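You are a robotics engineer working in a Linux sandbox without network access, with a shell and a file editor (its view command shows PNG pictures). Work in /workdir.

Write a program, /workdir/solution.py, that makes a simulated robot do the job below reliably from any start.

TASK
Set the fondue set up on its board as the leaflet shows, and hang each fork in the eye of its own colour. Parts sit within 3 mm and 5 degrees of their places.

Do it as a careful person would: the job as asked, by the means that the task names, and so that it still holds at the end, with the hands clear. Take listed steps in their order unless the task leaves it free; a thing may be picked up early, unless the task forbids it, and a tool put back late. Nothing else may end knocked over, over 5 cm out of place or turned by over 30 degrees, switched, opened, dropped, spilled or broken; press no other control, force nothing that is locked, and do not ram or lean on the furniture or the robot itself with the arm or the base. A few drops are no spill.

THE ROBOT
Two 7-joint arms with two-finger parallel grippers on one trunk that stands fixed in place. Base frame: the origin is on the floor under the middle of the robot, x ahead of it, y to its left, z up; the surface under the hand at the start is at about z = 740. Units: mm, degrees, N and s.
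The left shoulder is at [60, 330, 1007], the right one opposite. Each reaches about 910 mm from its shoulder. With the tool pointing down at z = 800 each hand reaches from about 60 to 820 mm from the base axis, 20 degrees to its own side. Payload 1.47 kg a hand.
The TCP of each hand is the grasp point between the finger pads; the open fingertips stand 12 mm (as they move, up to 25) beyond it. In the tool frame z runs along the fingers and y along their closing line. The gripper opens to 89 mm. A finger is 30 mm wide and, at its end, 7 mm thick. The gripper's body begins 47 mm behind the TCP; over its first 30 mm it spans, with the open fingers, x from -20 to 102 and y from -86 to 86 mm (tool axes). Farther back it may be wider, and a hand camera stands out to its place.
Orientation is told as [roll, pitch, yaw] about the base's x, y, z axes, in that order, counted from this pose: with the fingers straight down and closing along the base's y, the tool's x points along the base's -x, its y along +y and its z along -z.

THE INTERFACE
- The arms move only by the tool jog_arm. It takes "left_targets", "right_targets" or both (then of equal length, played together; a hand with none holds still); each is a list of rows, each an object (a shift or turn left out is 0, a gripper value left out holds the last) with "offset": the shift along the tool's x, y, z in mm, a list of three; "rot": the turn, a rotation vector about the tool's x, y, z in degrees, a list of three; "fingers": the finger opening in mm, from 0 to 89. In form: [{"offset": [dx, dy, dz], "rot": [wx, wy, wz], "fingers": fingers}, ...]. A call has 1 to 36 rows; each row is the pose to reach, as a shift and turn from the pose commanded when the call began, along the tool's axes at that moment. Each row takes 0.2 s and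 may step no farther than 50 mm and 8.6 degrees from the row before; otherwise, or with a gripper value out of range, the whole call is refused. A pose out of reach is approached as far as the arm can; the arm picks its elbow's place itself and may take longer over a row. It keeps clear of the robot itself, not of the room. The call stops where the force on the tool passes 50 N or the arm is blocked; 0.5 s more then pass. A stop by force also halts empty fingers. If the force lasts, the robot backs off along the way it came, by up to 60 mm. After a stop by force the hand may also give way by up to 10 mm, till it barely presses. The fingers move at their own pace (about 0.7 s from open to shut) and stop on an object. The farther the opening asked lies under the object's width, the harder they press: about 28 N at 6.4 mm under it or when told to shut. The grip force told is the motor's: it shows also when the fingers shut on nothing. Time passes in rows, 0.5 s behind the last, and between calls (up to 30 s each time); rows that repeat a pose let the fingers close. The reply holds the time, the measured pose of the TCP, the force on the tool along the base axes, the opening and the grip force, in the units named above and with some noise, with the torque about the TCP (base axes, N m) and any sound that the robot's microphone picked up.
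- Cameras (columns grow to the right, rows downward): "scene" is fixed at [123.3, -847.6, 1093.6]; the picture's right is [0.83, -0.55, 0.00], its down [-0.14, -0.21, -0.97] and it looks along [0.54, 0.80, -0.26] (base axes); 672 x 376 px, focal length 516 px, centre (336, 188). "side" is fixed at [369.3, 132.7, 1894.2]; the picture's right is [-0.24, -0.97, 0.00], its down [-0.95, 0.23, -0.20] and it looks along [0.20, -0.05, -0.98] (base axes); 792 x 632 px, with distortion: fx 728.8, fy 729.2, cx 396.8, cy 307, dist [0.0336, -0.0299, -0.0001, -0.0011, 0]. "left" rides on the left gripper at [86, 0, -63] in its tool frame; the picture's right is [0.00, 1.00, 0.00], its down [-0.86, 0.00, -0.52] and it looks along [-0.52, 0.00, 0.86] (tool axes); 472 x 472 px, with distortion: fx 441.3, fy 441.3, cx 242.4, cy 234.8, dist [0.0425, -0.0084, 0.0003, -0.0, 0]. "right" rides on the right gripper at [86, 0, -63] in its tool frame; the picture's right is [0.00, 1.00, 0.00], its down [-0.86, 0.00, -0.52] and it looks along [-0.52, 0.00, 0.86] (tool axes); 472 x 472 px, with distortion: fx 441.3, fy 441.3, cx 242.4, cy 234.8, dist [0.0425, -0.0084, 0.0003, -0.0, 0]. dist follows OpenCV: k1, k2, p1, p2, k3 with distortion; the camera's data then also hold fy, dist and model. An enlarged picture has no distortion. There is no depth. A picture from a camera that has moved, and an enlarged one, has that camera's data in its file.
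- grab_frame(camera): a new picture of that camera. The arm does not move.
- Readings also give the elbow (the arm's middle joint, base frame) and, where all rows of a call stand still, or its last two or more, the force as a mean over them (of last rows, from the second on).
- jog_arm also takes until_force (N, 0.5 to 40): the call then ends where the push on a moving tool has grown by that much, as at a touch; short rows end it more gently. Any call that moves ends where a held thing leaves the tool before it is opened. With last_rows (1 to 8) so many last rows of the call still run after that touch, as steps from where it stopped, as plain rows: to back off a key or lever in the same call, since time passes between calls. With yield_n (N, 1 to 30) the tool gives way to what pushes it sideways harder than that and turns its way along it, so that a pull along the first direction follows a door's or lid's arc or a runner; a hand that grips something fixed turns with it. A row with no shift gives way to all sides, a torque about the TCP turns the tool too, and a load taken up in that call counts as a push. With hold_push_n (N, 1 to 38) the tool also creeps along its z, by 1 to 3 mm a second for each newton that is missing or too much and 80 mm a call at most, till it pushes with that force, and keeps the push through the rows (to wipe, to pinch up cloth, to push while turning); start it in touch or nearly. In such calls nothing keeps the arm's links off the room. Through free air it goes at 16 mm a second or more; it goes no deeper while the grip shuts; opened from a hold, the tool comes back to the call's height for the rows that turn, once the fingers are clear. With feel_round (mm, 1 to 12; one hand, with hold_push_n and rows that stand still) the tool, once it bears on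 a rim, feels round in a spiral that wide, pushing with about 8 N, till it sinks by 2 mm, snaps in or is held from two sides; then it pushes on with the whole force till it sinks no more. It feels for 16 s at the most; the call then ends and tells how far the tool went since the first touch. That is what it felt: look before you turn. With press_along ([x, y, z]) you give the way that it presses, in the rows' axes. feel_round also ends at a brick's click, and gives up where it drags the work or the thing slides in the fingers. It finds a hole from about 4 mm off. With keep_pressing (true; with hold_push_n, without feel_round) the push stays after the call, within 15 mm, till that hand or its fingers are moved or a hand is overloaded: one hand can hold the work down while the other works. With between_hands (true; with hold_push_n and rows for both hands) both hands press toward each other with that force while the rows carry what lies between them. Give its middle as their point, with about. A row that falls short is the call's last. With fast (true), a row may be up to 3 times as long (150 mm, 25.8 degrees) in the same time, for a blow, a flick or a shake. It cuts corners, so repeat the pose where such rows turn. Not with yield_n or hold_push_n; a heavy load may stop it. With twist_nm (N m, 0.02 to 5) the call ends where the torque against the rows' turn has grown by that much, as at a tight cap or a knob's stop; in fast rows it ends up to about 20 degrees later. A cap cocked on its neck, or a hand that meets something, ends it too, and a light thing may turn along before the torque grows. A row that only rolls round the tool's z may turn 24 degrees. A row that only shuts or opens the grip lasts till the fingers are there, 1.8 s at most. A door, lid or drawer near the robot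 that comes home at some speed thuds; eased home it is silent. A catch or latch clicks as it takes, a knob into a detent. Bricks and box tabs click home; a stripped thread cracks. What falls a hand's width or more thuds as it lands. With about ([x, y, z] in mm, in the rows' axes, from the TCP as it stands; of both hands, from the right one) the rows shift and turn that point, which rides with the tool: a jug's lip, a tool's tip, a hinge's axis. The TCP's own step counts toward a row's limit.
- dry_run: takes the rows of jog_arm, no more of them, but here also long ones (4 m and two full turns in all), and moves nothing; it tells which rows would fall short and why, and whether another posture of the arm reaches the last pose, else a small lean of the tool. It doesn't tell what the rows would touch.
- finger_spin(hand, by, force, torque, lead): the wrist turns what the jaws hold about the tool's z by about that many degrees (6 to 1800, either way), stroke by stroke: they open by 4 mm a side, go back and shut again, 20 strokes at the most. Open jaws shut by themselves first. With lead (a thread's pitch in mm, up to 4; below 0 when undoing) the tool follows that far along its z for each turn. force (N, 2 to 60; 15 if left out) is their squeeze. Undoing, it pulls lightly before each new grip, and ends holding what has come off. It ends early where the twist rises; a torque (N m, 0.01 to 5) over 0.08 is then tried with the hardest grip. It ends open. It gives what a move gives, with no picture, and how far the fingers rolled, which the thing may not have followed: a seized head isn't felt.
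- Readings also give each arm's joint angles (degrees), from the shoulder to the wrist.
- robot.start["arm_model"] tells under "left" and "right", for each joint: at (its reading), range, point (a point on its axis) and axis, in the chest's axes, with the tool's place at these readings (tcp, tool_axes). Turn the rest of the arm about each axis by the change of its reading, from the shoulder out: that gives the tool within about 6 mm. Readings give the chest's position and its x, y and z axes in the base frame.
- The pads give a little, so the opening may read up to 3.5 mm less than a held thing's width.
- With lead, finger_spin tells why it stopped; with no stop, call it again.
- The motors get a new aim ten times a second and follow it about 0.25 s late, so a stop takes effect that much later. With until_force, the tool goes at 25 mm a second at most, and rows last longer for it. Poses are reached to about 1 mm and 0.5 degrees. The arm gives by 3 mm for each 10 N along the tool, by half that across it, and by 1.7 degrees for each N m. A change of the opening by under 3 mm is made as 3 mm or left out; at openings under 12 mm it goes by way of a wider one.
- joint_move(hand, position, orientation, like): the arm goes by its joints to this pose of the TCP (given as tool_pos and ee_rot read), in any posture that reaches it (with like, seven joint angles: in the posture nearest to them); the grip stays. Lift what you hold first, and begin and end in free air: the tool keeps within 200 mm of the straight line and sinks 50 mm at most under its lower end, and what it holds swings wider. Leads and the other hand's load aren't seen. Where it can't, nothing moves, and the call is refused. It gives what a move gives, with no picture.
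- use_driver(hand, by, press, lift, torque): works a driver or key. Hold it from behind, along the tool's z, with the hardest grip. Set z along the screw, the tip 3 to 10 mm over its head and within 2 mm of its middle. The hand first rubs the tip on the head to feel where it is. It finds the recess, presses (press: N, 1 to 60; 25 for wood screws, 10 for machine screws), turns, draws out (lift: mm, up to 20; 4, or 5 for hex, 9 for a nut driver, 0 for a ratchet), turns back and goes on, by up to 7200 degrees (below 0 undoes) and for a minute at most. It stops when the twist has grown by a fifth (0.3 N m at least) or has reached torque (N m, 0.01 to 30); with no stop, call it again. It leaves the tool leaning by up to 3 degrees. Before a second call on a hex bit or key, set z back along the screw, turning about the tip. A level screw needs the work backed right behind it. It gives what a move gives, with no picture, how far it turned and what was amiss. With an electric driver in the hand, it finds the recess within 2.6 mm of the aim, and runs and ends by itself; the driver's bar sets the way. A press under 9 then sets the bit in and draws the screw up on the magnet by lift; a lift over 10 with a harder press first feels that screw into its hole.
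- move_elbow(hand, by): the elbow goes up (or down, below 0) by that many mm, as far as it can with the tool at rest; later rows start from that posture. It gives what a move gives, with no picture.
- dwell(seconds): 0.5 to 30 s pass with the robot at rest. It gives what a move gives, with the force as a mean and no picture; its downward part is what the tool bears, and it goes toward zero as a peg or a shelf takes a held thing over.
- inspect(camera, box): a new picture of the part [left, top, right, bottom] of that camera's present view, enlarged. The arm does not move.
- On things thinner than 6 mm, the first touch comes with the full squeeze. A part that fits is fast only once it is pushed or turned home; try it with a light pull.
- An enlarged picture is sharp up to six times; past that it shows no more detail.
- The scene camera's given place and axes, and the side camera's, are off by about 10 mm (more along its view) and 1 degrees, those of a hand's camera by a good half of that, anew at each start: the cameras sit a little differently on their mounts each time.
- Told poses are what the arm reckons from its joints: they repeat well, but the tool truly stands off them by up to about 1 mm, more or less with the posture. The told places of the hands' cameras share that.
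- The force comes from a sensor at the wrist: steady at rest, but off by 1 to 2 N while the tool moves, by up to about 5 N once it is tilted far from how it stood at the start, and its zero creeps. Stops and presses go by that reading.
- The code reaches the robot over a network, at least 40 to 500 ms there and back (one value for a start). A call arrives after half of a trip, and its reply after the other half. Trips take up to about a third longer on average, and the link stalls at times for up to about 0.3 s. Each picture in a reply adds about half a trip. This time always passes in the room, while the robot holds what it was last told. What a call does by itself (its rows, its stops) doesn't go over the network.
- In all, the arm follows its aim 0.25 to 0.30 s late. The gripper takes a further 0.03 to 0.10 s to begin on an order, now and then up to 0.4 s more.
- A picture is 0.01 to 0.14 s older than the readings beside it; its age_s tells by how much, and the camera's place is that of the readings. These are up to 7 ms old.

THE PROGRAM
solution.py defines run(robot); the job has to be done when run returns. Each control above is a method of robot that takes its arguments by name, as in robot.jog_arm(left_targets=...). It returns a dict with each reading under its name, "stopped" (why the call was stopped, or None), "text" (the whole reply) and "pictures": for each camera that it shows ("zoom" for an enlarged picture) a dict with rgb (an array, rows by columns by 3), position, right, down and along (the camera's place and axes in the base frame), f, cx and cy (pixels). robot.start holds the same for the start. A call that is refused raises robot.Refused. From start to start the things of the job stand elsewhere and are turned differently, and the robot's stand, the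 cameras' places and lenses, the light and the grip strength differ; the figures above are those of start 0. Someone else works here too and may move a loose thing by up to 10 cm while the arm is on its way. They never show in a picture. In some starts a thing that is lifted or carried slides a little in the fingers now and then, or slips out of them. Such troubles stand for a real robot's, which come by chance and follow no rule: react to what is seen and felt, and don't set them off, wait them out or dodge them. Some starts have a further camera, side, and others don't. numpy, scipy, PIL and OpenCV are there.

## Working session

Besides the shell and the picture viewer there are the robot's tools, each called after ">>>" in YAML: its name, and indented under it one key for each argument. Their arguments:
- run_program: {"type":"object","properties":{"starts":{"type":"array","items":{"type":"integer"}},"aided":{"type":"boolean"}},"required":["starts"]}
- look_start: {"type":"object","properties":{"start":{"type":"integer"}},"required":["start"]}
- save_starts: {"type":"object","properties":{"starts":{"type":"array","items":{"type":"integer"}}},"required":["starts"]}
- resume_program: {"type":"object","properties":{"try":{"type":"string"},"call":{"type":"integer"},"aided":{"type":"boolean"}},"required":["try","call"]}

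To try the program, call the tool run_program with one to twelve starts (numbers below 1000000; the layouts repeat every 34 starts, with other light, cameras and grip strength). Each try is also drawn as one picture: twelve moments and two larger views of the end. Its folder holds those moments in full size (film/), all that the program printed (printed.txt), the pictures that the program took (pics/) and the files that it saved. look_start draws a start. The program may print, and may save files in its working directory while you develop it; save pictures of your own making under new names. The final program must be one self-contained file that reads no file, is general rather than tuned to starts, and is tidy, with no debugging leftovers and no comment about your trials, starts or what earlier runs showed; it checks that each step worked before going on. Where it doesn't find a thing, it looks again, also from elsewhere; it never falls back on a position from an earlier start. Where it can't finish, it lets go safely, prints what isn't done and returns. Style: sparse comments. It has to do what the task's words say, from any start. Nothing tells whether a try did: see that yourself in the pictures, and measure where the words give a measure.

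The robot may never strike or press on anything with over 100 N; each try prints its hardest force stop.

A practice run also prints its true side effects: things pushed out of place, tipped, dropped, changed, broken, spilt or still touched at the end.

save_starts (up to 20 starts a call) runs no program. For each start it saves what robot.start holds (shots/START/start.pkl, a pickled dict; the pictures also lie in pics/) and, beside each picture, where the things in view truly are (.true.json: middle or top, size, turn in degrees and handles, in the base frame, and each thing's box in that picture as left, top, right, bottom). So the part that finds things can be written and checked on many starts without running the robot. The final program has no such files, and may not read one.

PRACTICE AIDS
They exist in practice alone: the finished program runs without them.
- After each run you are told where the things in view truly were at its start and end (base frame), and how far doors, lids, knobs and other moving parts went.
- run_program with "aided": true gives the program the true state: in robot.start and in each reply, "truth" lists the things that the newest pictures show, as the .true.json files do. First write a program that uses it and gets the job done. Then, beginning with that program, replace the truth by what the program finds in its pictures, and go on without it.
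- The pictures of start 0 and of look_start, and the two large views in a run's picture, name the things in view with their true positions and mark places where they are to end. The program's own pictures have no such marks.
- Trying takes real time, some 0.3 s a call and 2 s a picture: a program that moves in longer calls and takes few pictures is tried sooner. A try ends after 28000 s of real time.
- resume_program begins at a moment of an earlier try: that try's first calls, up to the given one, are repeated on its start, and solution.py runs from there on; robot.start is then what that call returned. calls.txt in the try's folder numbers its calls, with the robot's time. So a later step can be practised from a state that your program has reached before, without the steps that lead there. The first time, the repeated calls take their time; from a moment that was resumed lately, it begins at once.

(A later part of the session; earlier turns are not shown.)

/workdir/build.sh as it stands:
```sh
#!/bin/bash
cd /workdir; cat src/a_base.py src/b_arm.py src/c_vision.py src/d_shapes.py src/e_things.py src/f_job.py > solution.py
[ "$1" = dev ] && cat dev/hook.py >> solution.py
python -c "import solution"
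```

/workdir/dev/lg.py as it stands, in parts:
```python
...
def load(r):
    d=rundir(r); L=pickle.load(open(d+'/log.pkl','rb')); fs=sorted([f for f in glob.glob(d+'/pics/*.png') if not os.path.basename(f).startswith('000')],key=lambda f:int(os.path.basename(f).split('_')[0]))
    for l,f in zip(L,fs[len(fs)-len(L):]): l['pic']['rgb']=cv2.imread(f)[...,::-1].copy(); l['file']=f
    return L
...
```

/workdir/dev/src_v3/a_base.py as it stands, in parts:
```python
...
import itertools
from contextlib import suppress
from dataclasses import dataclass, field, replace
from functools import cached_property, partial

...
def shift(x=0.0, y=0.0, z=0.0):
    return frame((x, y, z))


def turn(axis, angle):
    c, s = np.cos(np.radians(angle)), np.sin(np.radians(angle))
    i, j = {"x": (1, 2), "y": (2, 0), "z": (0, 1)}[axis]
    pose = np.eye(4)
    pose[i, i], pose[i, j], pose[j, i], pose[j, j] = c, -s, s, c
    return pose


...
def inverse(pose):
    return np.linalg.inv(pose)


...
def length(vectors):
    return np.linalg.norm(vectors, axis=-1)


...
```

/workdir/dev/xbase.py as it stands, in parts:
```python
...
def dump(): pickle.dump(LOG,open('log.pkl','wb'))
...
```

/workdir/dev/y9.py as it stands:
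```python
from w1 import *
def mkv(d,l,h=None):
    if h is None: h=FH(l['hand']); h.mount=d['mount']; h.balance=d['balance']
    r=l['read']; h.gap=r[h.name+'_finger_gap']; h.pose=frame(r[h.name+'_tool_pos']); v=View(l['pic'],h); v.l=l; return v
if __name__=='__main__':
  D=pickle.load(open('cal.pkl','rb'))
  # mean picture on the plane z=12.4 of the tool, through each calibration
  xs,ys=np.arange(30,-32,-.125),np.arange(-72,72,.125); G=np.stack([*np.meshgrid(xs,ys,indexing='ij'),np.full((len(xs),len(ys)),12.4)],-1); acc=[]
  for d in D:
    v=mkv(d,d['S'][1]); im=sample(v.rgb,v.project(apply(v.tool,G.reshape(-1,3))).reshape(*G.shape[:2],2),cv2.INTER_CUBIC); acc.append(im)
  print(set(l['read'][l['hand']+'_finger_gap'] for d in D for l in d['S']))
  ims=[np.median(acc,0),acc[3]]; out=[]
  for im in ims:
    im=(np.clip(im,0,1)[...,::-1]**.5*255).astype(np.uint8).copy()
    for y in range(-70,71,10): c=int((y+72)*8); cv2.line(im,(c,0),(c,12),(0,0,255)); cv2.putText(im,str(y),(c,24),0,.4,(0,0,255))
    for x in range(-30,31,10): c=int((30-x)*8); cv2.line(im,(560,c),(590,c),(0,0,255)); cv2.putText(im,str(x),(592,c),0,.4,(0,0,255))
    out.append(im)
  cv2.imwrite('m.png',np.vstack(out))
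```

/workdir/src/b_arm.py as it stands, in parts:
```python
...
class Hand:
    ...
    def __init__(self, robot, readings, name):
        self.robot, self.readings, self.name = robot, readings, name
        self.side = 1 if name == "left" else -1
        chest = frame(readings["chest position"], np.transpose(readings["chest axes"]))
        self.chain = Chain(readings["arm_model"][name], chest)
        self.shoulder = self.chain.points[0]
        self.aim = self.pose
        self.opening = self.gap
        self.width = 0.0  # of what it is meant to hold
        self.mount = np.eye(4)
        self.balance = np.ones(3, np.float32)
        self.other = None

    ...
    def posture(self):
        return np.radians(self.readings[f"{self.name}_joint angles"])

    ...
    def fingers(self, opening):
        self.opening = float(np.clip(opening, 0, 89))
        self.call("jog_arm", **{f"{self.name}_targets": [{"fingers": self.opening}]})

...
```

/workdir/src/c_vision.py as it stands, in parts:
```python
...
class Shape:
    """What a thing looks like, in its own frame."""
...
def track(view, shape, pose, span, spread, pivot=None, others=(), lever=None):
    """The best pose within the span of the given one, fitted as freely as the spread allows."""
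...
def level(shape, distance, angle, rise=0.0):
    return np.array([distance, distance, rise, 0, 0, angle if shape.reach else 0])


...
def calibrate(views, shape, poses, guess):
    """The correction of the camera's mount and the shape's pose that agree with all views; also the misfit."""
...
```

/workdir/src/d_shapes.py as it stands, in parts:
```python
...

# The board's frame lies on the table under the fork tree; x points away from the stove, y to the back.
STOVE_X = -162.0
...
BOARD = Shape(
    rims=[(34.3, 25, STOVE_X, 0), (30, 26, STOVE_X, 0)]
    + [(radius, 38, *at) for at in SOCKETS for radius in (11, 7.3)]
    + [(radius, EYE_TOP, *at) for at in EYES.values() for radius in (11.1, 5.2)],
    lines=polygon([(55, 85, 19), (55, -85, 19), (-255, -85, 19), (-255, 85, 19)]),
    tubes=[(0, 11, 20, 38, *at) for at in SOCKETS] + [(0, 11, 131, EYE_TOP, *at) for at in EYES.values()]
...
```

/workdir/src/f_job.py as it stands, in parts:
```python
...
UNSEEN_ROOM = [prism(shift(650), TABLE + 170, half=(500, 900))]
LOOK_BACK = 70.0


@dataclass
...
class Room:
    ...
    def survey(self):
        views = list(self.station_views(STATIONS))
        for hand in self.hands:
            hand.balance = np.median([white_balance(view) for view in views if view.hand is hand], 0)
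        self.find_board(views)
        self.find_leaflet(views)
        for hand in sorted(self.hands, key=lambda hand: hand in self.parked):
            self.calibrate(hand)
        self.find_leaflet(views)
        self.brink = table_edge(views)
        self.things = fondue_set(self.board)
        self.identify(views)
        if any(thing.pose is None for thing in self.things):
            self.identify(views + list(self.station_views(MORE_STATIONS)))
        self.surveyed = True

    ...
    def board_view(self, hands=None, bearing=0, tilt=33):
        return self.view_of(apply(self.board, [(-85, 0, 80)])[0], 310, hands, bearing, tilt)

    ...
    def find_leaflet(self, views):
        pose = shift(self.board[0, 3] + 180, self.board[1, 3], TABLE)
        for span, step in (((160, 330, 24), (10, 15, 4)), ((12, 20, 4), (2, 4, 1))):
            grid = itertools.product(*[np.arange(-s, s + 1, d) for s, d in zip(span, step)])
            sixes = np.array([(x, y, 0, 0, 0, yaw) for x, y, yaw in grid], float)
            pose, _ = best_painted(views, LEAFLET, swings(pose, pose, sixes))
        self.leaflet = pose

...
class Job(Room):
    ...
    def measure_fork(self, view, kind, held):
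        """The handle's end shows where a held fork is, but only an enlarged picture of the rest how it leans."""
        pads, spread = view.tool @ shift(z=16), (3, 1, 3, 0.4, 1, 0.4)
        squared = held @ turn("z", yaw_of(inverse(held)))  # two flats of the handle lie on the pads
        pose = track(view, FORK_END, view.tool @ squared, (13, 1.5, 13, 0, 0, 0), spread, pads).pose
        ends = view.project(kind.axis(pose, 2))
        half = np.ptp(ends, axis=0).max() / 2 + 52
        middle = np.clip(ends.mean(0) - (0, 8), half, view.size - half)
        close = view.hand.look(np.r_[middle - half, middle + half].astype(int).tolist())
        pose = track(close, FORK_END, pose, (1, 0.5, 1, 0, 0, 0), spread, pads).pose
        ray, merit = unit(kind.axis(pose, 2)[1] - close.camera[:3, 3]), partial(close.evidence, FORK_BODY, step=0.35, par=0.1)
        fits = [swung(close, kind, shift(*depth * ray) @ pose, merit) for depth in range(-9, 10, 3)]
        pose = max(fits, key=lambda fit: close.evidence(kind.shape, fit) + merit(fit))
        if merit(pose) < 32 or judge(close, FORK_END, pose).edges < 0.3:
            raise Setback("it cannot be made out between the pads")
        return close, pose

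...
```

```bash
cd /workdir/dev && cat w19.py w1.py vt.py; cat chk.py
```

```text
from w1 import *
TH={t.name.replace(' ','_'):t for t in fondue_set(np.eye(4))}
def mk(d,key):
    l=d[key]; h=FH(l['hand']); r=l['read']; h.gap=r[h.name+'_finger_gap']; h.pose=frame(r[h.name+'_tool_pos']); h.mount=d['mount']; h.balance=d['balance']
    return View(l['pic'],h)
def A(view,close,kind,held):
    pads, spread = view.tool @ shift(z=16), (3, 1, 3, 0.4, 1, 0.4)
    pose = track(view, FORK_END, view.tool @ held, (13, 0, 13, 0, 0, 0), spread, pads).pose
    pose = track(close, FORK_END, pose, (8, 0.5, 7, 0, 0, 0), spread, pads).pose
    pose = max(leanings(close, kind, pose), key=lambda pose: close.evidence(FORK_BODY, pose, (), 0.35, 0.1))
    return refine([close], kind.shape, pose, spread, frame(kind.axis(pose, 2)[1], view.tool[:3, :3]))
def B(view,close,kind,held):
    pads, spread = view.tool @ shift(z=16), (3, 1, 3, 0.4, 1, 0.4)
    pose = track(view, FORK_END, view.tool @ held, (13, 0, 13, 0, 0, 0), spread, pads).pose
    pose = track(close, FORK_END, pose, (1, 0.5, 1, 0, 0, 0), spread, pads).pose
    pose = max(leanings(close, kind, pose), key=lambda pose: close.evidence(FORK_BODY, pose, (), 0.35, 0.1))
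    ray=unit(kind.axis(pose,2)[1]-close.camera[:3,3]); out=[]
    for d in range(-9,10,3):
        p=shift(*d*ray)@pose; end=frame(kind.axis(p, 2)[1], view.tool[:3, :3])
        p=max(swings(end,p,np.outer(np.arange(-3,3.1,.5),(0,0,0,0,1,0))),key=lambda pose: close.evidence(FORK_BODY, pose, (), 0.35, 0.1))
        out.append(refine([close], kind.shape, p, spread, end))
    return max(out,key=lambda p:close.evidence(kind.shape,p))
def firm_or(F):
    def f(view,close,kind,held):
        slid=F(view,close,kind,held); shape=kind.shape; pads=view.tool@shift(z=16)
        firm=track(close, shape, view.tool @ held, (2, 1.5, 2, 0, 0, 0), np.array([1, 1, 1, 0.4, 1.2, 0.4]), pads, lever=50).pose
        doubt = 0.07 * len(close.outline(shape, firm)[0])
        return slid if close.evidence(shape, slid) > close.evidence(shape, firm) + doubt else firm
    return f
def REAL(view,close,kind,held):
    view.hand.look=lambda b:close
    return Job.measure_fork(Job.__new__(Job),view,kind,held)[1]
if __name__=='__main__':
  F=eval(sys.argv[1]); E=[]; t0=time.time()
  for d in pickle.load(open(sys.argv[2],'rb')):
    v,z=mk(d,'v'),mk(d,'z'); k=TH[d['tag'].split()[1]].kind; held=d['v']['extra']['held']
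    try: P=F(v,z,k,held)
    except Setback as e: print(d['r'],d['v']['call'],d['tag'],e); continue
    mv=as_six(inverse(held)@inverse(v.tool)@P); x=d['true']
    ev=z.evidence(FORK_BODY,P,(),.35,.1); n=len(z.outline(FORK_BODY,P)[0]); ce=judge(z,FORK_END,P).edges
    if not x:
        if length(mv[:3])>3 or length(mv[3:])>3: print(d['r'],d['v']['call'],d['tag'],'no truth ev %.1f n %d cap %.2f'%(ev,n,ce),mv.round(1))
        continue
    e=np.array(x['centre'])-apply(P,[(0,0,-57.5)])[0]; E.append((*e,x['tilt']-lean_of(P),ev,n,ce))
    if length(e[:2])>2.6 or abs(e[2])>2 or abs(x['tilt']-lean_of(P))>1.3 or length(mv[:3])>3 or length(mv[3:])>3:
        print(d['r'],d['v']['call'],d['tag'],'err',e,'tilt %.1f/%.1f'%(x['tilt'],lean_of(P)),'moved',mv.round(1),'ev %.1f n %d cap %.2f'%(ev,n,ce),flush=True)
  E=np.array(E); print(len(E),'rms',np.sqrt((E[:,:4]**2).mean(0)),'mean',E[:,:4].mean(0),'%.0fs'%(time.time()-t0)); print(np.percentile(E[:,4:],(0,2,10,50),axis=0))
# survey test on logs of the real program
from vt import *
import glob
TN={'snuffer':'burner snuffer','pot':'fondue pot'}
def tname(n): return TN.get(n,'stove leg' if 'leg' in n else n.replace(' fork',' fondue fork'))
def job(V,brink=None):
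    J=Job.__new__(Job); J.surveyed=False; J.parked=set(); J.hands=list({v.hand.name:v.hand for v in V}.values()); return J
if __name__=='__main__':
  for r in sorted(glob.glob(sys.argv[1])):
    if not os.path.exists(r+'/log.pkl'): continue
    V=logged(r,'survey')[:8]; e=logged(r,'look')[0].l['extra']; J=job(V); J.board=e['board']; J.leaflet=e['leaflet']; J.things=fondue_set(J.board)
    J.hands[0].brink=best_painted(V[:4], TABLE_EDGE, np.array([shift(x, 0, TABLE) for x in range(200, 480, 4)]))[0][0, 3]
    t0=time.time(); J.identify(V); out=[]
    for t in J.things:
        T=[T for v in V for T in tr(v,tname(t.name))]
        if t.pose is None: out.append(t.name+' MISSING'); continue
        if T:
            U=min(T,key=lambda U:offset(U,t.pose)); a=wrap(apart(t.pose,U)[1],t.kind.shape.period) if t.kind.shape.reach else 0
            out.append('%s %.2f'%(t.name.split()[-1 if 'fork' not in t.name else 0],agreement(V,t.looks,t.pose))+(' D%.1f'%offset(U,t.pose) if offset(U,t.pose)>3 else '')+(' A%.0f'%a if abs(a)>3 else ''))
    print(r[-11:],'%.0fs'%(time.time()-t0),' '.join(out),flush=True)
  import resource; print(resource.getrusage(0).ru_maxrss/1000)
import sys,time; sys.path[:0]=['/workdir/dev']
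from lg import *
exec(''.join(open('/workdir/src/'+f).read() for f in ('a_base.py','b_arm.py','c_vision.py','d_shapes.py','e_things.py','f_job.py')))
np.set_printoptions(precision=2,suppress=True,linewidth=190)
class FH:
    def __init__(s,n): s.name=n; s.mount=np.eye(4); s.balance=np.ones(3,np.float32)
def views(run,want=None):
    L=load(run); H={n:FH(n) for n in('left','right')}; V=[]
    for l in L:
        if want and not any(w in l['tag'] for w in want): continue
        h=H[l['hand']]; r=l['read']; h.gap=r[h.name+'_finger_gap']; h.pose=frame(r[h.name+'_tool_pos'])
        v=View(l['pic'],h); v.tag=l['tag']; v.l=l; V.append(v)
    return V,H
FORK={c:fork_shape(c) for c in EYES}
SH={'fondue board':BOARD,'burner bowl':BOWL,'fuel tin':TIN,'burner cover':COVER,'burner snuffer':SNUFFER,'stove leg':LEG,'stove ring':RING,'fondue pot':POT,'splash guard':GUARD,**{c+' fondue fork':FORK[c] for c in EYES}}
NM=dict(bowl='burner bowl',tin='fuel tin',cover='burner cover',snuffer='burner snuffer',leg='stove leg',ring='stove ring',pot='fondue pot',guard='splash guard',**{c:c+' fondue fork' for c in EYES})
LIE=turn('y',-90); OLDFORK=shift(-57.5)@LIE
def tpose(t):
    c=np.array(t['centre']); z=t['foot_top_z'][0]; n=t['name']
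    if n=='stove ring': return standing(c[0],c[1],c[2]-4,t['yaw'])@shift(0,-9.7)
    if n=='fondue pot': return standing(c[0],c[1],z,t['yaw']-90)@shift(-30)
    if 'fork' in n: return standing(*c,t['yaw']+90)@OLDFORK
    if 'board' in n: return standing(c[0],c[1],z,t['yaw'])@shift(100)
    return standing(c[0],c[1],z,0)
def draw(v,shape,pose,sc=1,im=None,col=(255,0,255),others=(),gamma=1):
    if im is None: im=cv2.resize((v.rgb[...,::-1]**gamma*255).astype(np.uint8),None,fx=sc,fy=sc,interpolation=cv2.INTER_CUBIC)
    P=v.outline(shape,pose,others,6)[0]
    for u in (v.project(apply(pose,P))+.5)*sc-.5:
        cv2.circle(im,(int(u[0]*16),int(u[1]*16)),10,col,-1,cv2.LINE_AA,4)
    return im
RUNS=['/workdir/runs/011_start%d'%i for i in (2,3,4,6,8,22)]+['/workdir/runs/009_start30']
def tr(v,name): return [tpose(t) for t in v.l['truth'] if t['name']==name]
def calib(V,H,verbose=False):
    for n,h in H.items():
        S=[v for v in V if v.hand is h and v.tag=='survey']; h.balance=white_balance(S[0])
        B=[v for v in V if v.hand is h and v.tag=='board']+[S[2],S[3]]; T=tr(B[0],'fondue board')[0]
        B=[v for v in B if tr(v,'fondue board') and offset(tr(v,'fondue board')[0],T)<2]
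        ss=[track(v,BOARD,T,level(BOARD,18,3,12),(10,10,10,1,1,3)) for v in B]
        keep=[i for i,s in enumerate(ss) if s.share>.3 and s.edges>.35]
        if not keep: continue
        flat=standing(*ss[keep[0]].pose[:3,3],yaw_of(ss[keep[0]].pose))
        poses=[ss[i].pose for i in keep]
        pose,corr,mis=calibrate([B[i] for i in keep],BOARD,poses,at_height(flat,TABLE)); h.mount=corr
        if verbose: print(n,len(keep),'mount',as_six(corr),'mis %.2f'%mis,'err',as_six(inverse(T@shift(-100))@pose@shift(-100))[[0,1,5]],[(round(float(s.edges),2),round(float(s.share),2)) for s in ss],np.array([judge(B[i],BOARD,pose).edges for i in keep]))
import functools,pickle,os
def ready(r,*want):
    V,H=views(r,want); f='/workdir/dev/cal_%s.pkl'%os.path.basename(r)
    if os.path.exists(f):
        for n,(m,b) in pickle.load(open(f,'rb')).items(): H[n].mount,H[n].balance=m,b
    else:
        V2,H2=views(r,('survey','board')); calib(V2,H2)
        for n in H: H[n].mount,H[n].balance=H2[n].mount,H2[n].balance
        pickle.dump({n:(h.mount,h.balance) for n,h in H.items()},open(f,'wb'))
    return V
def crop(v,shape,pose,size=400,gamma=.7,others=(),pad=1.15):
    P=v.project(apply(pose,v.outline(shape,pose,others,3)[0])); lo,hi=P.min(0),P.max(0); c=(lo+hi)/2; w=(hi-lo).max()*pad+8; sc=size/w
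    M=np.array([[sc,0,size/2-sc*c[0]],[0,sc,size/2-sc*c[1]]]); im=cv2.warpAffine((v.rgb[...,::-1]**gamma*255).astype(np.uint8),M,(size,size),flags=cv2.INTER_CUBIC)
    for u in v.project(apply(pose,v.outline(shape,pose,others,9/sc)[0]))@M[:,:2].T+M[:,2]:
        cv2.circle(im,(int(u[0]*16),int(u[1]*16)),14,(255,0,255) ,-1,cv2.LINE_AA,4)
    return im
def label(im,t): cv2.putText(im,t,(4,14),0,.45,(0,255,255),1,cv2.LINE_AA); return im
def logged(r,*want):
    """views of a run of the real program, with its own calibration"""
    V,H=views(r,want)
    last=load_last(r)
    for n,(m,b) in last['mounts'].items(): H[n].mount,H[n].balance=m,b
    return V
def load_last(r): return pickle.load(open(rundir(r)+'/log.pkl','rb'))[-1]['extra']
def state(v):
    e=v.l['extra']; J=Job.__new__(Job); J.surveyed=True; J.parked=set(); J.board=e['board']; J.leaflet=e['leaflet']; J.things=fondue_set(J.board)
    for t in J.things: t.pose,t.sits=e['things'][t.name]
    return J,{t.name.replace(' ','_'):t for t in J.things}
# reads pasted end-truth? no: summarises out.txt of runs
import sys,glob,re
for r in sorted(glob.glob(sys.argv[1])):
    L=open(r+'/out.txt').read().split('\n')
    print(r[-14:],'slid',sum('SLID' in l for l in L),'setbacks',sum('SETBACK' in l for l in L),'examines',sum('examine' in l for l in L),'verifyF',[l.split('verify ')[1].split(' False')[0] for l in L if 'verify' in l and 'False' in l])
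```

```bash
cd /workdir && python - <<'E'
import re
p='src/c_vision.py'; s=open(p).read()
s+='''

def squint(views, distance):
    """A turn of the camera about what it sees at this distance that centres it between the open fingers."""
    asides = []
    for view in map(copy, views):
        view.maps = {view.hand.mount.tobytes(): np.full_like(view.finger_depth, 1e4)}
        pose = track(view, FINGERTIPS, view.tool, (4, 4, 4, 0, 0, 0), (4, 4, 4, 0, 0, 0)).pose
        asides.append((inverse(view.tool) @ pose)[1, 3])
    return shift(z=distance) @ turn("y", np.degrees(np.median(asides) / (distance - 105))) @ shift(z=-distance)
'''
open(p,'w').write(s)
p='src/a_base.py'; s=open(p).read()
s=s.replace("from contextlib import suppress\n","from contextlib import suppress\nfrom copy import copy\n")
open(p,'w').write(s)
p='src/d_shapes.py'; s=open(p).read()
s=s.replace('''# The board's frame lies''','''FINGERTIPS = Shape(lines=[np.multiply(line, (1, side, 1)) for side in (1, -1) for line in (
    [(-10, 44.5, 9.9), (12.5, 44.5, 9.9)], [(12.6, 48, 12.4), (12.6, 52.5, 12.4)],
    [(-12.6, 44.5, 7.9), (-13.5, 44.5, -2.1)])])

# The board's frame lies''')
open(p,'w').write(s)
E
cd dev; cat > y11.py <<'E'
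from y9 import *
D=pickle.load(open('cal.pkl','rb')); A=[]
def aside(V):
    out=[]
    for view in map(copy,V):
        view.maps = {view.hand.mount.tobytes(): np.full_like(view.finger_depth, 1e4)}
        out.append((inverse(view.tool)@track(view, FINGERTIPS, view.tool, (4, 4, 4, 0, 0, 0), (4, 4, 4, 0, 0, 0)).pose)[1,3])
    return np.array(out)
for d in D:
    h=FH(d['hand']); h.mount=d['mount']; h.balance=d['balance']
    V=[mkv(d,l,h) for l in d['S']]; B=[v for v in V if v.l['tag']=='board'][-5:]; S=[v for v in V if v.l['tag']=='survey'][:4]
    def berr():
        T=tr(B[0],'fondue board')[0]
        ps=[track(v,BOARD,T,level(BOARD,3,1),level(BOARD,3,1)) for v in B]
        P=np.array([(s.pose@shift(-100))[:2,3] for s in ps]); return length(P-P.mean(0)).mean(),np.mean([s.edges for s in ps])
    a,b=aside(S),aside(B); e0=berr()
    h.mount=h.mount@squint(B,310); c=aside(B); e1=berr()
    A.append((np.median(b),np.median(c),*e0,*e1))
    print(d['r'],d['hand'][0],a,b,'-> %.2f'%np.median(c),'board %.2f %.2f -> %.2f %.2f'%(*e0,*e1),flush=True)
A=np.array(A); print(np.sqrt((A**2).mean(0)))
E
OMP_NUM_THREADS=1 python y11.py
```

```text
014_start44 l [0.5  0.55 0.54 0.53] [0.53 0.51 0.51 0.53 0.53] -> 0.06 board 0.15 0.77 -> 0.14 0.77
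014_start44 r [0.19 0.15 0.14 0.17] [0.15 0.17 0.16 0.16 0.17] -> 0.03 board 0.15 0.81 -> 0.14 0.81
014_start45 l [-0.17 -0.16 -0.17 -0.17] [-0.17 -0.18 -0.16 -0.16 -0.15] -> -0.02 board 0.22 0.86 -> 0.22 0.86
014_start45 r [0.06 0.02 0.01 0.03] [0.04 0.04 0.02 0.04 0.02] -> 0.00 board 0.14 0.83 -> 0.14 0.83
014_start46 l [-0.01  0.02  0.04  0.04] [0.03 0.06 0.04 0.06 0.02] -> 0.00 board 0.19 0.86 -> 0.19 0.86
014_start46 r [-0.31 -0.35 -0.35 -0.35] [-0.35 -0.37 -0.35 -0.37 -0.34] -> -0.07 board 0.16 0.87 -> 0.18 0.87
014_start47 l [0.26 0.24 0.27 0.23] [0.24 0.26 0.33 0.25 0.26] -> 0.03 board 0.37 0.80 -> 0.37 0.80
014_start47 r [-0.03 -0.06 -0.11 -0.06] [-0.1  -0.07 -0.13 -0.08  0.01] -> -0.01 board 0.10 0.79 -> 0.10 0.79
014_start48 l [-0.31 -0.29 -0.29 -0.31] [-0.3  -0.3   0.96 -0.29  1.49] -> -0.03 board 0.14 0.83 -> 0.15 0.83
014_start48 r [-0.19 -0.18 -0.2  -0.17] [-0.19 -0.42 -0.18 -0.18 -0.17] -> -0.01 board 0.08 0.84 -> 0.09 0.84
014_start49 l [-0.24 -0.2  -0.2  -0.21] [-0.19 -0.2   0.18 -0.2  -0.18] -> -0.02 board 0.22 0.84 -> 0.21 0.84
014_start49 r [-0.58 -0.68 -0.72 -0.66] [-0.68 -0.65 -0.73 -0.65 -1.09] -> -0.10 board 0.15 0.86 -> 0.19 0.86
014_start51 l [0.18 0.53 0.23 0.21] [0.22 0.22 0.58 0.19 0.22] -> 0.03 board 0.15 0.86 -> 0.13 0.86
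014_start51 r [0.05 0.05 0.06 0.07] [0.05 0.05 0.05 0.05 0.06] -> 0.01 board 0.17 0.85 -> 0.16 0.85
016_start52 l [-0.63 -0.57 -0.57 -0.58] [-0.56 -0.58  0.14 -0.51 -0.57] -> -0.02 board 0.34 0.84 -> 0.35 0.84
016_start52 r [-0.04 -0.06 -0.07 -0.05] [-0.06 -0.09 -0.1  -0.07 -0.01] -> -0.01 board 0.09 0.85 -> 0.09 0.85
016_start53 l [-0.5  -0.45 -0.5  -0.49] [-0.48 -0.51 -0.45 -0.51 -0.47] -> -0.08 board 0.22 0.85 -> 0.21 0.84
016_start53 r [0.06 0.04 0.03 0.05] [ 0.04  0.06 -0.    0.07  0.05] -> 0.01 board 0.24 0.87 -> 0.24 0.87
016_start54 l [-0.23 -0.23 -0.23 -0.25] [-0.24 -0.25 -0.21 -0.23 -0.26] -> -0.03 board 0.22 0.80 -> 0.22 0.80
016_start54 r [-0.12 -0.09 -0.12 -0.11] [-0.07 -0.13 -0.08 -0.11 -0.09] -> -0.01 board 0.11 0.83 -> 0.11 0.83
016_start55 l [0.17 0.19 0.19 0.19] [0.21 0.2  0.23 0.17 0.14] -> 0.02 board 0.24 0.84 -> 0.23 0.84
016_start55 r [0.05 0.05 0.04 0.05] [0.08 0.06 0.05 0.05 0.09] -> 0.01 board 0.08 0.86 -> 0.08 0.86
017_start56 l [0.56 0.64 0.65 0.65] [0.65 0.7  0.66 0.66 0.66] -> 0.08 board 0.36 0.79 -> 0.37 0.79
017_start56 r [0.51 0.49 0.43 0.48] [0.44 0.44 0.43 0.45 0.4 ] -> 0.07 board 0.16 0.80 -> 0.18 0.80
017_start57 l [-0.31 -0.28 -0.26 -0.28] [-0.26 -0.29  0.25 -0.28 -0.25] -> -0.03 board 0.09 0.82 -> 0.11 0.83
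017_start57 r [-0.18 -0.18 -0.18 -0.19] [-0.19 -0.19 -0.21 -0.19 -0.15] -> -0.02 board 0.15 0.84 -> 0.14 0.84
017_start58 l [-0.21 -0.24 -0.22 -0.23] [-0.21 -0.26 -0.21 -0.19 -0.29] -> -0.02 board 0.19 0.81 -> 0.17 0.81
017_start58 r [-0.19 -0.21 -0.23 -0.19] [-0.23 -0.22 -0.23 -0.21 -0.19] -> -0.03 board 0.25 0.85 -> 0.25 0.85
017_start59 l [0.32 0.35 0.35 0.33] [0.33 0.32 0.35 0.33 0.31] -> 0.05 board 0.26 0.85 -> 0.26 0.85
017_start59 r [0.18 0.17 0.17 0.19] [0.2  0.17 0.18 0.2  0.23] -> 0.02 board 0.24 0.86 -> 0.23 0.86
017_start60 l [-0.07 -0.08 -0.06 -0.04] [-0.07 -0.09 -0.03 -0.04 -0.05] -> -0.01 board 0.18 0.82 -> 0.18 0.82
017_start60 r [-0.02 -0.03 -0.05 -0.03] [-0.05 -0.02 -0.04 -0.01 -0.03] -> -0.00 board 0.12 0.84 -> 0.12 0.84
017_start61 l [0.06 0.13 0.11 0.11] [0.12 0.08 0.4  0.09 0.05] -> 0.01 board 0.14 0.79 -> 0.14 0.79
017_start61 r [0.05 0.05 0.01 0.03] [0.01 0.02 0.05 0.02 0.1 ] -> 0.00 board 0.24 0.82 -> 0.23 0.82
018_start58 l [-0.49 -0.48 -0.46 -0.49] [-0.46 -0.53 -0.45 -0.46 -0.53] -> -0.06 board 0.18 0.81 -> 0.18 0.81
018_start58 r [0.05 0.06 0.04 0.07] [0.04 0.03 0.02 0.06 0.08] -> 0.00 board 0.21 0.85 -> 0.21 0.85
018_start62 l [-0.27 -0.26 -0.29 -0.3 ] [-0.29 -0.32 -0.28 -0.32 -0.24] -> -0.01 board 0.26 0.81 -> 0.25 0.81
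018_start62 r [-0.2  -0.2  -0.2  -0.19] [-0.19 -0.22 -0.21 -0.2  -0.18] -> -0.02 board 0.14 0.84 -> 0.14 0.84
018_start63 l [0.37 0.4  0.42 0.44] [0.41 0.41 0.41 0.4  0.43] -> 0.06 board 0.32 0.79 -> 0.31 0.79
018_start63 r [0.35 0.38 0.37 0.41] [0.39 0.35 0.35 0.4  0.37] -> 0.04 board 0.42 0.81 -> 0.41 0.80
018_start64 l [-0.46 -0.4  -0.36 -0.38] [-0.4  -0.39 -0.36 -0.41 -0.13] -> -0.05 board 0.73 0.77 -> 0.71 0.77
018_start64 r [-0.4  -0.4  -0.37 -0.4 ] [-0.4  -0.37 -0.44 -0.37 -0.38] -> -0.04 board 0.19 0.80 -> 0.21 0.80
018_start65 l [-1.26 -1.22 -1.2  -1.22] [-1.25 -1.21 -1.2  -1.27 -1.28] -> -0.19 board 0.57 0.86 -> 0.62 0.85
018_start65 r [-0.06 -0.08 -0.08 -0.07] [-0.1  -0.08 -0.09 -0.11 -0.06] -> -0.01 board 0.34 0.87 -> 0.33 0.87
018_start66 l [-0.32 -0.3  -0.3  -0.31] [-0.31 -0.3  -0.3  -0.34 -0.32] -> -0.03 board 0.12 0.84 -> 0.12 0.84
018_start66 r [0.37 0.35 0.38 0.38] [0.36 0.36 0.37 0.39 0.42] -> 0.03 board 0.27 0.81 -> 0.28 0.81
023_start67 l [0.07 0.14 0.12 0.11] [ 0.16 -0.33  0.19  0.12  0.16] -> 0.02 board 0.14 0.81 -> 0.13 0.81
023_start67 r [-0.4  -0.43 -0.48 -0.43] [-0.87 -0.79 -0.46 -0.43 -0.45] -> -0.05 board 0.09 0.84 -> 0.08 0.84
023_start68 l [-0.75 -0.65 -0.67 -0.67] [-0.64 -0.71 -0.61 -0.7  -0.68] -> -0.08 board 0.40 0.79 -> 0.45 0.79
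023_start68 r [-0.15 -0.16 -0.17 -0.14] [-0.15 -0.16 -0.16 -0.16 -0.16] -> -0.02 board 0.17 0.81 -> 0.16 0.81
023_start69 l [0.02 0.03 0.02 0.02] [0.01 0.03 0.01 0.04 0.05] -> 0.01 board 1.06 0.52 -> 1.05 0.52
023_start69 r [0.08 0.1  0.11 0.1 ] [ 0.13  0.07  0.1   0.12 -0.06] -> 0.01 board 0.92 0.33 -> 0.87 0.33
023_start70 l [-0.41 -0.41 -0.41 -0.41] [-0.41 -0.39 -0.34 -0.39 -0.38] -> -0.03 board 0.14 0.83 -> 0.14 0.83
023_start70 r [ 0.   -0.02 -0.04 -0.01] [-0.02 -0.   -0.03 -0.01  0.  ] -> -0.00 board 0.24 0.82 -> 0.24 0.82
023_start71 l [-0.18 -0.11 -0.12 -0.13] [-0.1  -0.14 -0.07 -0.1  -0.12] -> -0.02 board 0.21 0.80 -> 0.20 0.80
023_start71 r [-0.1  -0.11 -0.16 -0.11] [-0.13 -0.11 -0.15 -0.11 -0.13] -> -0.02 board 0.07 0.82 -> 0.08 0.82
023_start72 l [-0.45 -0.46 -0.43 -0.46] [-0.44 -0.47 -0.44 -0.48 -0.42] -> -0.07 board 0.38 0.81 -> 0.37 0.81
023_start72 r [1.   0.99 0.99 1.02] [1.01 0.97 0.97 1.06 1.02] -> 0.15 board 0.73 0.82 -> 0.73 0.81
[0.36 0.05 0.32 0.82 0.32 0.82]
```

```bash
cd /workdir && python - <<'E'
p='src/c_vision.py'; s=open(p).read()
s=s.replace("(distance - 105)","(distance - 130)")
open(p,'w').write(s)
p='src/f_job.py'; s=open(p).read()
s=s.replace('''            self.calibrate(hand)
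        self.find_leaflet(views)''','''            self.calibrate(hand)
            hand.mount = hand.mount @ squint([view for view in views if view.hand is hand], BOARD_DISTANCE)
        self.find_leaflet(views)''')
s=s.replace("LOOK_BACK = 70.0\n","LOOK_BACK = 70.0\nBOARD_DISTANCE = 310.0\n")
s=s.replace("[(-85, 0, 80)])[0], 310, hands","[(-85, 0, 80)])[0], BOARD_DISTANCE, hands")
s=s.replace("(13, 1.5, 13, 0, 0, 0), spread","(13, 0, 13, 0, 0, 0), spread")
open(p,'w').write(s)
E
cd dev; cat > y12.py <<'E'
from y9 import *
D=pickle.load(open('cal.pkl','rb')); M={}
for d in D:
    h=FH(d['hand']); h.mount=d['mount']; h.balance=d['balance']
    S=[mkv(d,l,h) for l in d['S'] if l['tag']=='survey'][:4]
    M[d['mount'].round(4).tobytes()]=h.mount@squint(S,310)
for f in ('forks','forks2'):
    F=pickle.load(open(f+'.pkl','rb')); n=0
    for d in F:
        k=d['mount'].round(4).tobytes()
        if k in M: d['mount']=M[k]; n+=1
    print(f,len(F),n); pickle.dump(F,open(f+'s.pkl','wb'))
E
export OMP_NUM_THREADS=1; python y12.py; (python w19.py REAL forkss.pkl > o1.txt &  python w19.py REAL forks2s.pkl > o2.txt; wait); cat o1.txt o2.txt
```

```text
forks 262 262
forks2 86 74
45 494 hover yellow_fork err [ 0.29 -0.89  0.95] tilt 0.0/0.3 moved [-0.1 -0.2 -3.  -0.3 -0.   0.5] ev 87.6 n 159 cap 0.64
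45 602 sight purple_fork it cannot be made out between the pads
45 605 hover purple_fork it cannot be made out between the pads
45 611 hover purple_fork it cannot be made out between the pads
45 617 hover purple_fork it cannot be made out between the pads
45 623 hover purple_fork it cannot be made out between the pads
52 560 sight red_fork err [0.56 0.19 3.52] tilt 0.0/0.1 moved [-0.1  0.  -2.7  0.1 -0.   0. ] ev 57.7 n 77 cap 0.50
52 640 sight purple_fork no truth ev 48.6 n 67 cap 0.47 [-0.3  0.  -4.2  0.1  0.1  0. ]
62 313 hover yellow_fork err [0.72 0.19 0.47] tilt 1.0/0.9 moved [ 0.9  0.3  4.1 -0.1  0.8 -0.2] ev 91.2 n 148 cap 0.60
62 367 sight red_fork err [0.45 0.52 0.01] tilt 3.0/3.5 moved [-1.9  0.  -0.9 -0.1  3.3 -0.1] ev 74.9 n 149 cap 0.58
66 412 hover red_fork err [0.45 0.94 1.63] tilt 8.0/7.8 moved [ 4.7 -0.1  0.9  0.7 -7.9 -0.4] ev 74.7 n 124 cap 0.52
66 583 sight red_fork err [ 0.53 -1.11  0.86] tilt 2.0/2.0 moved [ 2.  -0.   3.  -0.   1.9 -0.3] ev 77.5 n 144 cap 0.62
66 586 hover red_fork err [ 0.54 -0.5   0.96] tilt 1.0/0.9 moved [ 1.   0.1  4.3 -0.1  0.9 -0.1] ev 85.4 n 141 cap 0.64
196 rms [0.72 0.72 0.73 0.29] mean [ 0.42  0.04  0.36 -0.19] 259s
[[ 45.24  62.     0.39]
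 [ 50.02  93.2    0.48]
 [ 71.22 142.     0.56]
 [ 93.67 154.     0.64]]
021_start58 465 sight blue_fork err [0.22 0.54 1.62] tilt 1.0/0.8 moved [ 0.   0.  -0.2  0.3 -0.9 29.7] ev 85.5 n 133 cap 0.63
023_start70 338 sight yellow_fork err [ 1.28 -0.14  5.23] tilt 0.0/1.0 moved [-0.8 -0.2 -4.   0.1 -1.2 -0.1] ev 52.7 n 140 cap 0.76
023_start72 432 hover yellow_fork err [  2.59   3.13 -10.76] tilt 0.0/1.3 moved [ 2.3 -0.4  9.  -0.2  1.1 -0.2] ev 40.8 n 143 cap 0.31
023_start72 484 sight red_fork err [ 0.77  1.65 -0.23] tilt 4.0/4.5 moved [-0.9  0.1  1.3  0.4  4.3  0. ] ev 48.9 n 74 cap 0.54
023_start72 487 hover red_fork it cannot be made out between the pads
71 rms [0.98 0.91 1.6  0.39] mean [ 0.79  0.42  0.25 -0.13] 84s
[[ 40.84  74.     0.31]
 [ 49.27 106.     0.54]
 [ 68.3  133.     0.6 ]
 [ 88.44 146.     0.65]]
```

```bash
cd /workdir/dev; cat y3.py; grep -n "yellow\|red" ../runs/023_start72/out.txt | tail -30; sed -n '/^\[42[0-9] /,/^\[44[0-9] /p' ../runs/023_start72/out.txt
```

```text
from vt import *
r=rundir(sys.argv[1]); calls=eval(sys.argv[2]); A=logged(r,'sight','hover'); ims=[]
for i,v in enumerate(A):
    if v.l['call'] not in calls: continue
    J,T=state(v); t=T[v.tag.split()[1]]; k=t.kind; held=v.l['extra']['held']; close=A[i+1]
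    pads,spread=v.tool@shift(z=16),(3,1,3,.4,1,.4)
    pose=track(v,FORK_END,v.tool@held,(13,0,13,0,0,0),spread,pads).pose; print('first',as_six(inverse(v.tool@held)@pose)); ims.append(crop(v,FORK_END,pose,300,pad=1.6))
    s=track(close,FORK_END,pose,(1,.5,1,0,0,0),spread,pads); pose=s.pose; print('second',as_six(inverse(v.tool@held)@pose),s.edges); ims.append(crop(close,FORK_END,pose,300,pad=1.6))
    ray,merit=unit(k.axis(pose,2)[1]-close.camera[:3,3]),partial(close.evidence,FORK_BODY,step=.35,par=.1)
    fits=[swung(close,k,shift(*d*ray)@pose,merit) for d in range(-9,10,3)]
    for f in fits: print('  ',as_six(inverse(v.tool@held)@f),'%.0f %.0f %.2f'%(close.evidence(k.shape,f),merit(f),judge(close,FORK_END,f).edges))
    f=max(fits,key=lambda f:close.evidence(k.shape,f)+merit(f)); ims.append(crop(close,k.shape,f,300))
cv2.imwrite('m.png',cv2.resize(np.vstack([np.hstack(ims[i:i+3]) for i in range(0,len(ims),3)]),None,fx=1.5,fy=1.5))
100:[328 677s] yellow fork right tilt 30 margin 27
102:[336 694s]   SETBACK look yellow_fork in pick: the right hand fell short by 26 mm and 0 degr 
103:[348 717s]   examine yellow fork 6 [ 442. -127.  761.] e0.76 p1.00 lean 90 err[-1.1 -2.1  0. ] 
104:[348 717s]   found yellow fork loose rel [ 108.1 -157.9 -159. ] lean 90.0 yaw 98.1 err[-1.1 -2.1  0. ] 
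105:[348 717s] yellow fork right tilt 34 margin 28
109:[362 745s]   SETBACK sight yellow_fork in sight: it cannot be made out between the pads 0.59/1.00 0.41/1.00
110:[369 765s]   set down yellow fork [ 442.8 -124.6  761. ] lean 90
111:[382 788s]   examine yellow fork 6 [ 443. -126.  761.] e0.71 p1.00 lean 90 err[-1.5  0.3  0. ] 
112:[382 788s]   found yellow fork loose rel [ 105.7 -158.4 -159. ] lean 90.0 yaw 98.2 err[-1.5  0.3  0. ] 
113:[382 788s] yellow fork right tilt 34 margin 23
117:[396 817s]   SETBACK sight yellow_fork in sight: it cannot be made out between the pads 0.70/1.00 0.43/1.00
118:[403 836s]   set down yellow fork [ 443.7 -123.8  761. ] lean 90
119:[416 860s]   examine yellow fork 6 [ 442. -125.  761.] e0.71 p1.00 lean 90 err[-1.6 -1.2  0. ] 
120:[416 860s]   found yellow fork loose rel [ 105.2 -157.6 -159. ] lean 90.0 yaw 98.0 err[-1.6 -1.2  0. ] 
121:[416 860s] yellow fork right tilt 30 margin 24
128:[440 914s]   verify yellow fork True 0.57/1.00 0.55/1.00 0.57/1.00 [ 0.7  0.1 -0. ] err[ 0.4 -0.8 58. ]
137:[463 963s] red fork right tilt 38 margin 18
144:[495 1022s]   verify red fork True 0.62/1.00 0.65/1.00 0.66/1.00 [ 1.  -0.3  0. ] err[ 0.4 -1.3 58. ]
[421 872s]   confirm 0.70/0.99 err[ 0.5 -1.3  0. ]
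[423 875s]   confirm 0.71/1.00 err[ 1.3 -0.4  0. ]
[426 882s]   picked gap 12.8 force 27.4
[430 889s]   sight 0.65/1.00 0.64/1.00 0.62/1.00 held moved [ 1.7  1.   1.4  0.1 -0.1 -0. ]  board [-1.2 -1.1] 0.9 err[-1.  -2.9 -0. ]
[433 894s]   sight 0.80/1.00 0.64/1.00 0.56/1.00 held moved [ 0.1 -0.   0.2  0.   0.1  0. ]  board [-0.8 -1.5] 0.8 err[-0.6 -3.2 -0. ]
[437 910s]   lower 2.1 [2.0, 1.7, 0.2]
[440 914s]   verify yellow fork True 0.57/1.00 0.55/1.00 0.57/1.00 [ 0.7  0.1 -0. ] err[ 0.4 -0.8 58. ]
```

```bash
cd /workdir; sed -n 98,104p runs/023_start72/out.txt; sed -n 326,340p runs/023_start72/calls.txt | cut -c1-400; grep -n "fell short" runs/*/out.txt | cut -c1-170; ls runs/023_start72
```

```text
[317 657s]   verify green fork True 0.60/1.00 0.60/1.00 0.60/1.00 [1.2 1.1 0. ] err[-2.7 -1.6 58. ]
[322 666s] board found [571.2  -4.5 740. ] -91.5 err[ 1.  -1.6  0. ] 0.42/1.00
[328 677s] yellow fork right tilt 30 margin 27
[335 692s]   confirm 0.75/1.00 0.69/1.00 err[-2.4 -0.6  0. ]
[336 694s]   SETBACK look yellow_fork in pick: the right hand fell short by 26 mm and 0 degr 
[348 717s]   examine yellow fork 6 [ 442. -127.  761.] e0.76 p1.00 lean 90 err[-1.1 -2.1  0. ] 
[348 717s]   found yellow fork loose rel [ 108.1 -157.9 -159. ] lean 90.0 yaw 98.1 err[-1.1 -2.1  0. ] 
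326 675.8 s joint_move
327 677.3 s jog_arm
328 677.6 s grab_frame
329 680.8 s joint_move
330 683.5 s joint_move
331 686.5 s joint_move
332 689.5 s joint_move
333 690.6 s jog_arm
334 692.1 s jog_arm
335 692.5 s grab_frame
336 694.3 s jog_arm
337 697.2 s jog_arm
338 700.5 s joint_move
339 702.2 s jog_arm
340 703.6 s jog_arm
runs/012_start40/out.txt:68:[214 366s]   SETBACK after leg_3 in let_go: the right hand fell short by 7 mm and 1 degrees 
runs/012_start43/out.txt:50:[172 301s]   SETBACK after leg_1 in let_go: the right hand fell short by 8 mm and 1 degrees 
runs/014_start51/out.txt:128:[396 789s]   SETBACK look white_fork in pick: the left hand fell short by 8 mm and 0 degree 
runs/014_start51/out.txt:132:[407 808s]   SETBACK look white_fork in pick: the left hand fell short by 7 mm and 0 degree 
runs/014_start51/out.txt:136:[419 830s]   SETBACK look white_fork in pick: the left hand fell short by 9 mm and 0 degree 
runs/014_start51/out.txt:140:[431 851s]   SETBACK look white_fork in pick: the left hand fell short by 10 mm and 0 degre 
runs/014_start51/out.txt:144:[443 872s]   SETBACK look white_fork in pick: the left hand fell short by 10 mm and 0 degre 
runs/014_start51/out.txt:148:[455 893s]   SETBACK look white_fork in pick: the left hand fell short by 10 mm and 0 degre 
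runs/014_start51/out.txt:152:[467 915s]   SETBACK look white_fork in pick: the left hand fell short by 10 mm and 0 degre 
runs/019_start58/out.txt:32:[387 904s]   SETBACK find snuffer in find: the left hand fell short by 62 mm and 3 degre 
runs/019_start58/out.txt:107:[1404 2359s]   SETBACK find snuffer in find: the left hand fell short by 62 mm and 3 degre 
runs/023_start68/out.txt:96:[327 614s]   SETBACK look green_fork in pick: the right hand fell short by 33 mm and 0 degr 
runs/023_start72/out.txt:102:[336 694s]   SETBACK look yellow_fork in pick: the right hand fell short by 26 mm and 0 degr 
calls.txt
film
film.png
log.pkl
out.txt
pics
printed.txt
solution.py
```

```bash
cd /workdir/dev; cat > y13.py <<'E'
from vt import *
import pickle
for r,c in (('023_start72',335),('023_start68',326)):
    L=load('/workdir/runs/'+r)
    st=pickle.load(open('/workdir/shots/0/start.pkl','rb'))
    for l in L:
        if abs(l['call']-c)<8:
            h=l['hand']; R=l['read']; print(r,l['call'],l['tag'],h,R[h+'_tool_pos'],R[h+'_ee_rot'],R[h+'_joint angles'],R[h+'_elbow'])
            if l['call']==c:
                e=l['extra']; print(e['grip']); n=l['tag'].split()[1].replace('_',' '); print(e['things'][n][0])
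print(st['arm_model']['right']['range'])
E
python y13.py; cat ../runs/023_start72/printed.txt | head -20
```

```text
023_start72 328 after green_fork left [498.6, 54.9, 1029.8] [0.0, 32.9, -160.8] [7.6, -5.1, 33.4, 119.3, -32.8, 52.5, 78.0] [74.0, 299.0, 1303.1]
023_start72 335 look yellow_fork right [379.3, -135.6, 910.1] [0.0, -30.1, 6.0] [-31.2, -80.3, 71.3, 158.0, 78.6, 59.1, 160.8] [-158.9, -139.0, 1073.0]
[[-0.5   0.   -0.87 24.97]
 [ 0.    1.    0.   -0.  ]
 [ 0.87  0.   -0.5  28.9 ]
 [ 0.    0.    0.    1.  ]]
[[  -0.     -0.1    -0.99  442.73]
 [   0.      0.99   -0.1  -128.5 ]
 [   1.     -0.      0.    761.  ]
 [   0.      0.      0.      1.  ]]
023_start72 341 find yellow_fork right [299.8, -135.9, 958.9] [-0.1, 32.9, -178.2] [37.4, -53.7, 15.8, 168.4, -16.4, 42.3, 57.8] [-112.1, -444.0, 1221.1]
023_start68 326 look green_fork right [392.7, -374.7, 910.3] [-0.1, -38.0, -3.2] [-21.4, -45.3, 28.8, 175.6, 64.8, 15.2, 130.9] [-95.0, -241.8, 1245.9]
[[-0.62  0.   -0.79 24.77]
 [ 0.    1.    0.   -0.  ]
 [ 0.79  0.   -0.62 32.94]
 [ 0.    0.    0.    1.  ]]
[[   0.      0.06   -1.    470.34]
 [   0.      1.      0.06 -379.21]
 [   1.     -0.      0.    761.  ]
 [   0.      0.      0.      1.  ]]
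023_start68 332 find green_fork right [316.9, -365.1, 959.5] [-0.1, 33.0, 172.2] [82.9, -70.6, -36.2, 164.3, 112.8, -79.8, -93.6] [58.0, -593.9, 1144.0]
[[-175.0, 175.0], [-116.0, 118.0], [-175.0, 175.0], [-3.0, 181.0], [-175.0, 175.0], [-95.0, 178.0], [-175.0, 175.0]]
[213]   lower hover stove_ring HIGH 17.5 [0.4, 0.7, 0.3]
[336]   SETBACK look yellow_fork in pick: the right hand fell short by 26 mm and 0 degr 
[348]   found yellow fork loose rel [ 108.1 -157.9 -159. ] lean 90.0 yaw 98.1 err[-1.1 -2.1  0. ] 
[362]   SETBACK sight yellow_fork in sight: it cannot be made out between the pads 0.59/1.00 0.41/1.00
[369]   set down yellow fork [ 442.8 -124.6  761. ] lean 90
[382]   found yellow fork loose rel [ 105.7 -158.4 -159. ] lean 90.0 yaw 98.2 err[-1.5  0.3  0. ] 
[396]   SETBACK sight yellow_fork in sight: it cannot be made out between the pads 0.70/1.00 0.43/1.00
[403]   set down yellow fork [ 443.7 -123.8  761. ] lean 90
[416]   found yellow fork loose rel [ 105.2 -157.6 -159. ] lean 90.0 yaw 98.0 err[-1.6 -1.2  0. ] 
The fondue set is up.
rss 496 time 1134
```

```bash
cd /workdir; ./build.sh dev && rm -rf dev/src_v4 && cp -r src dev/src_v4
```

```text
(no output)
```

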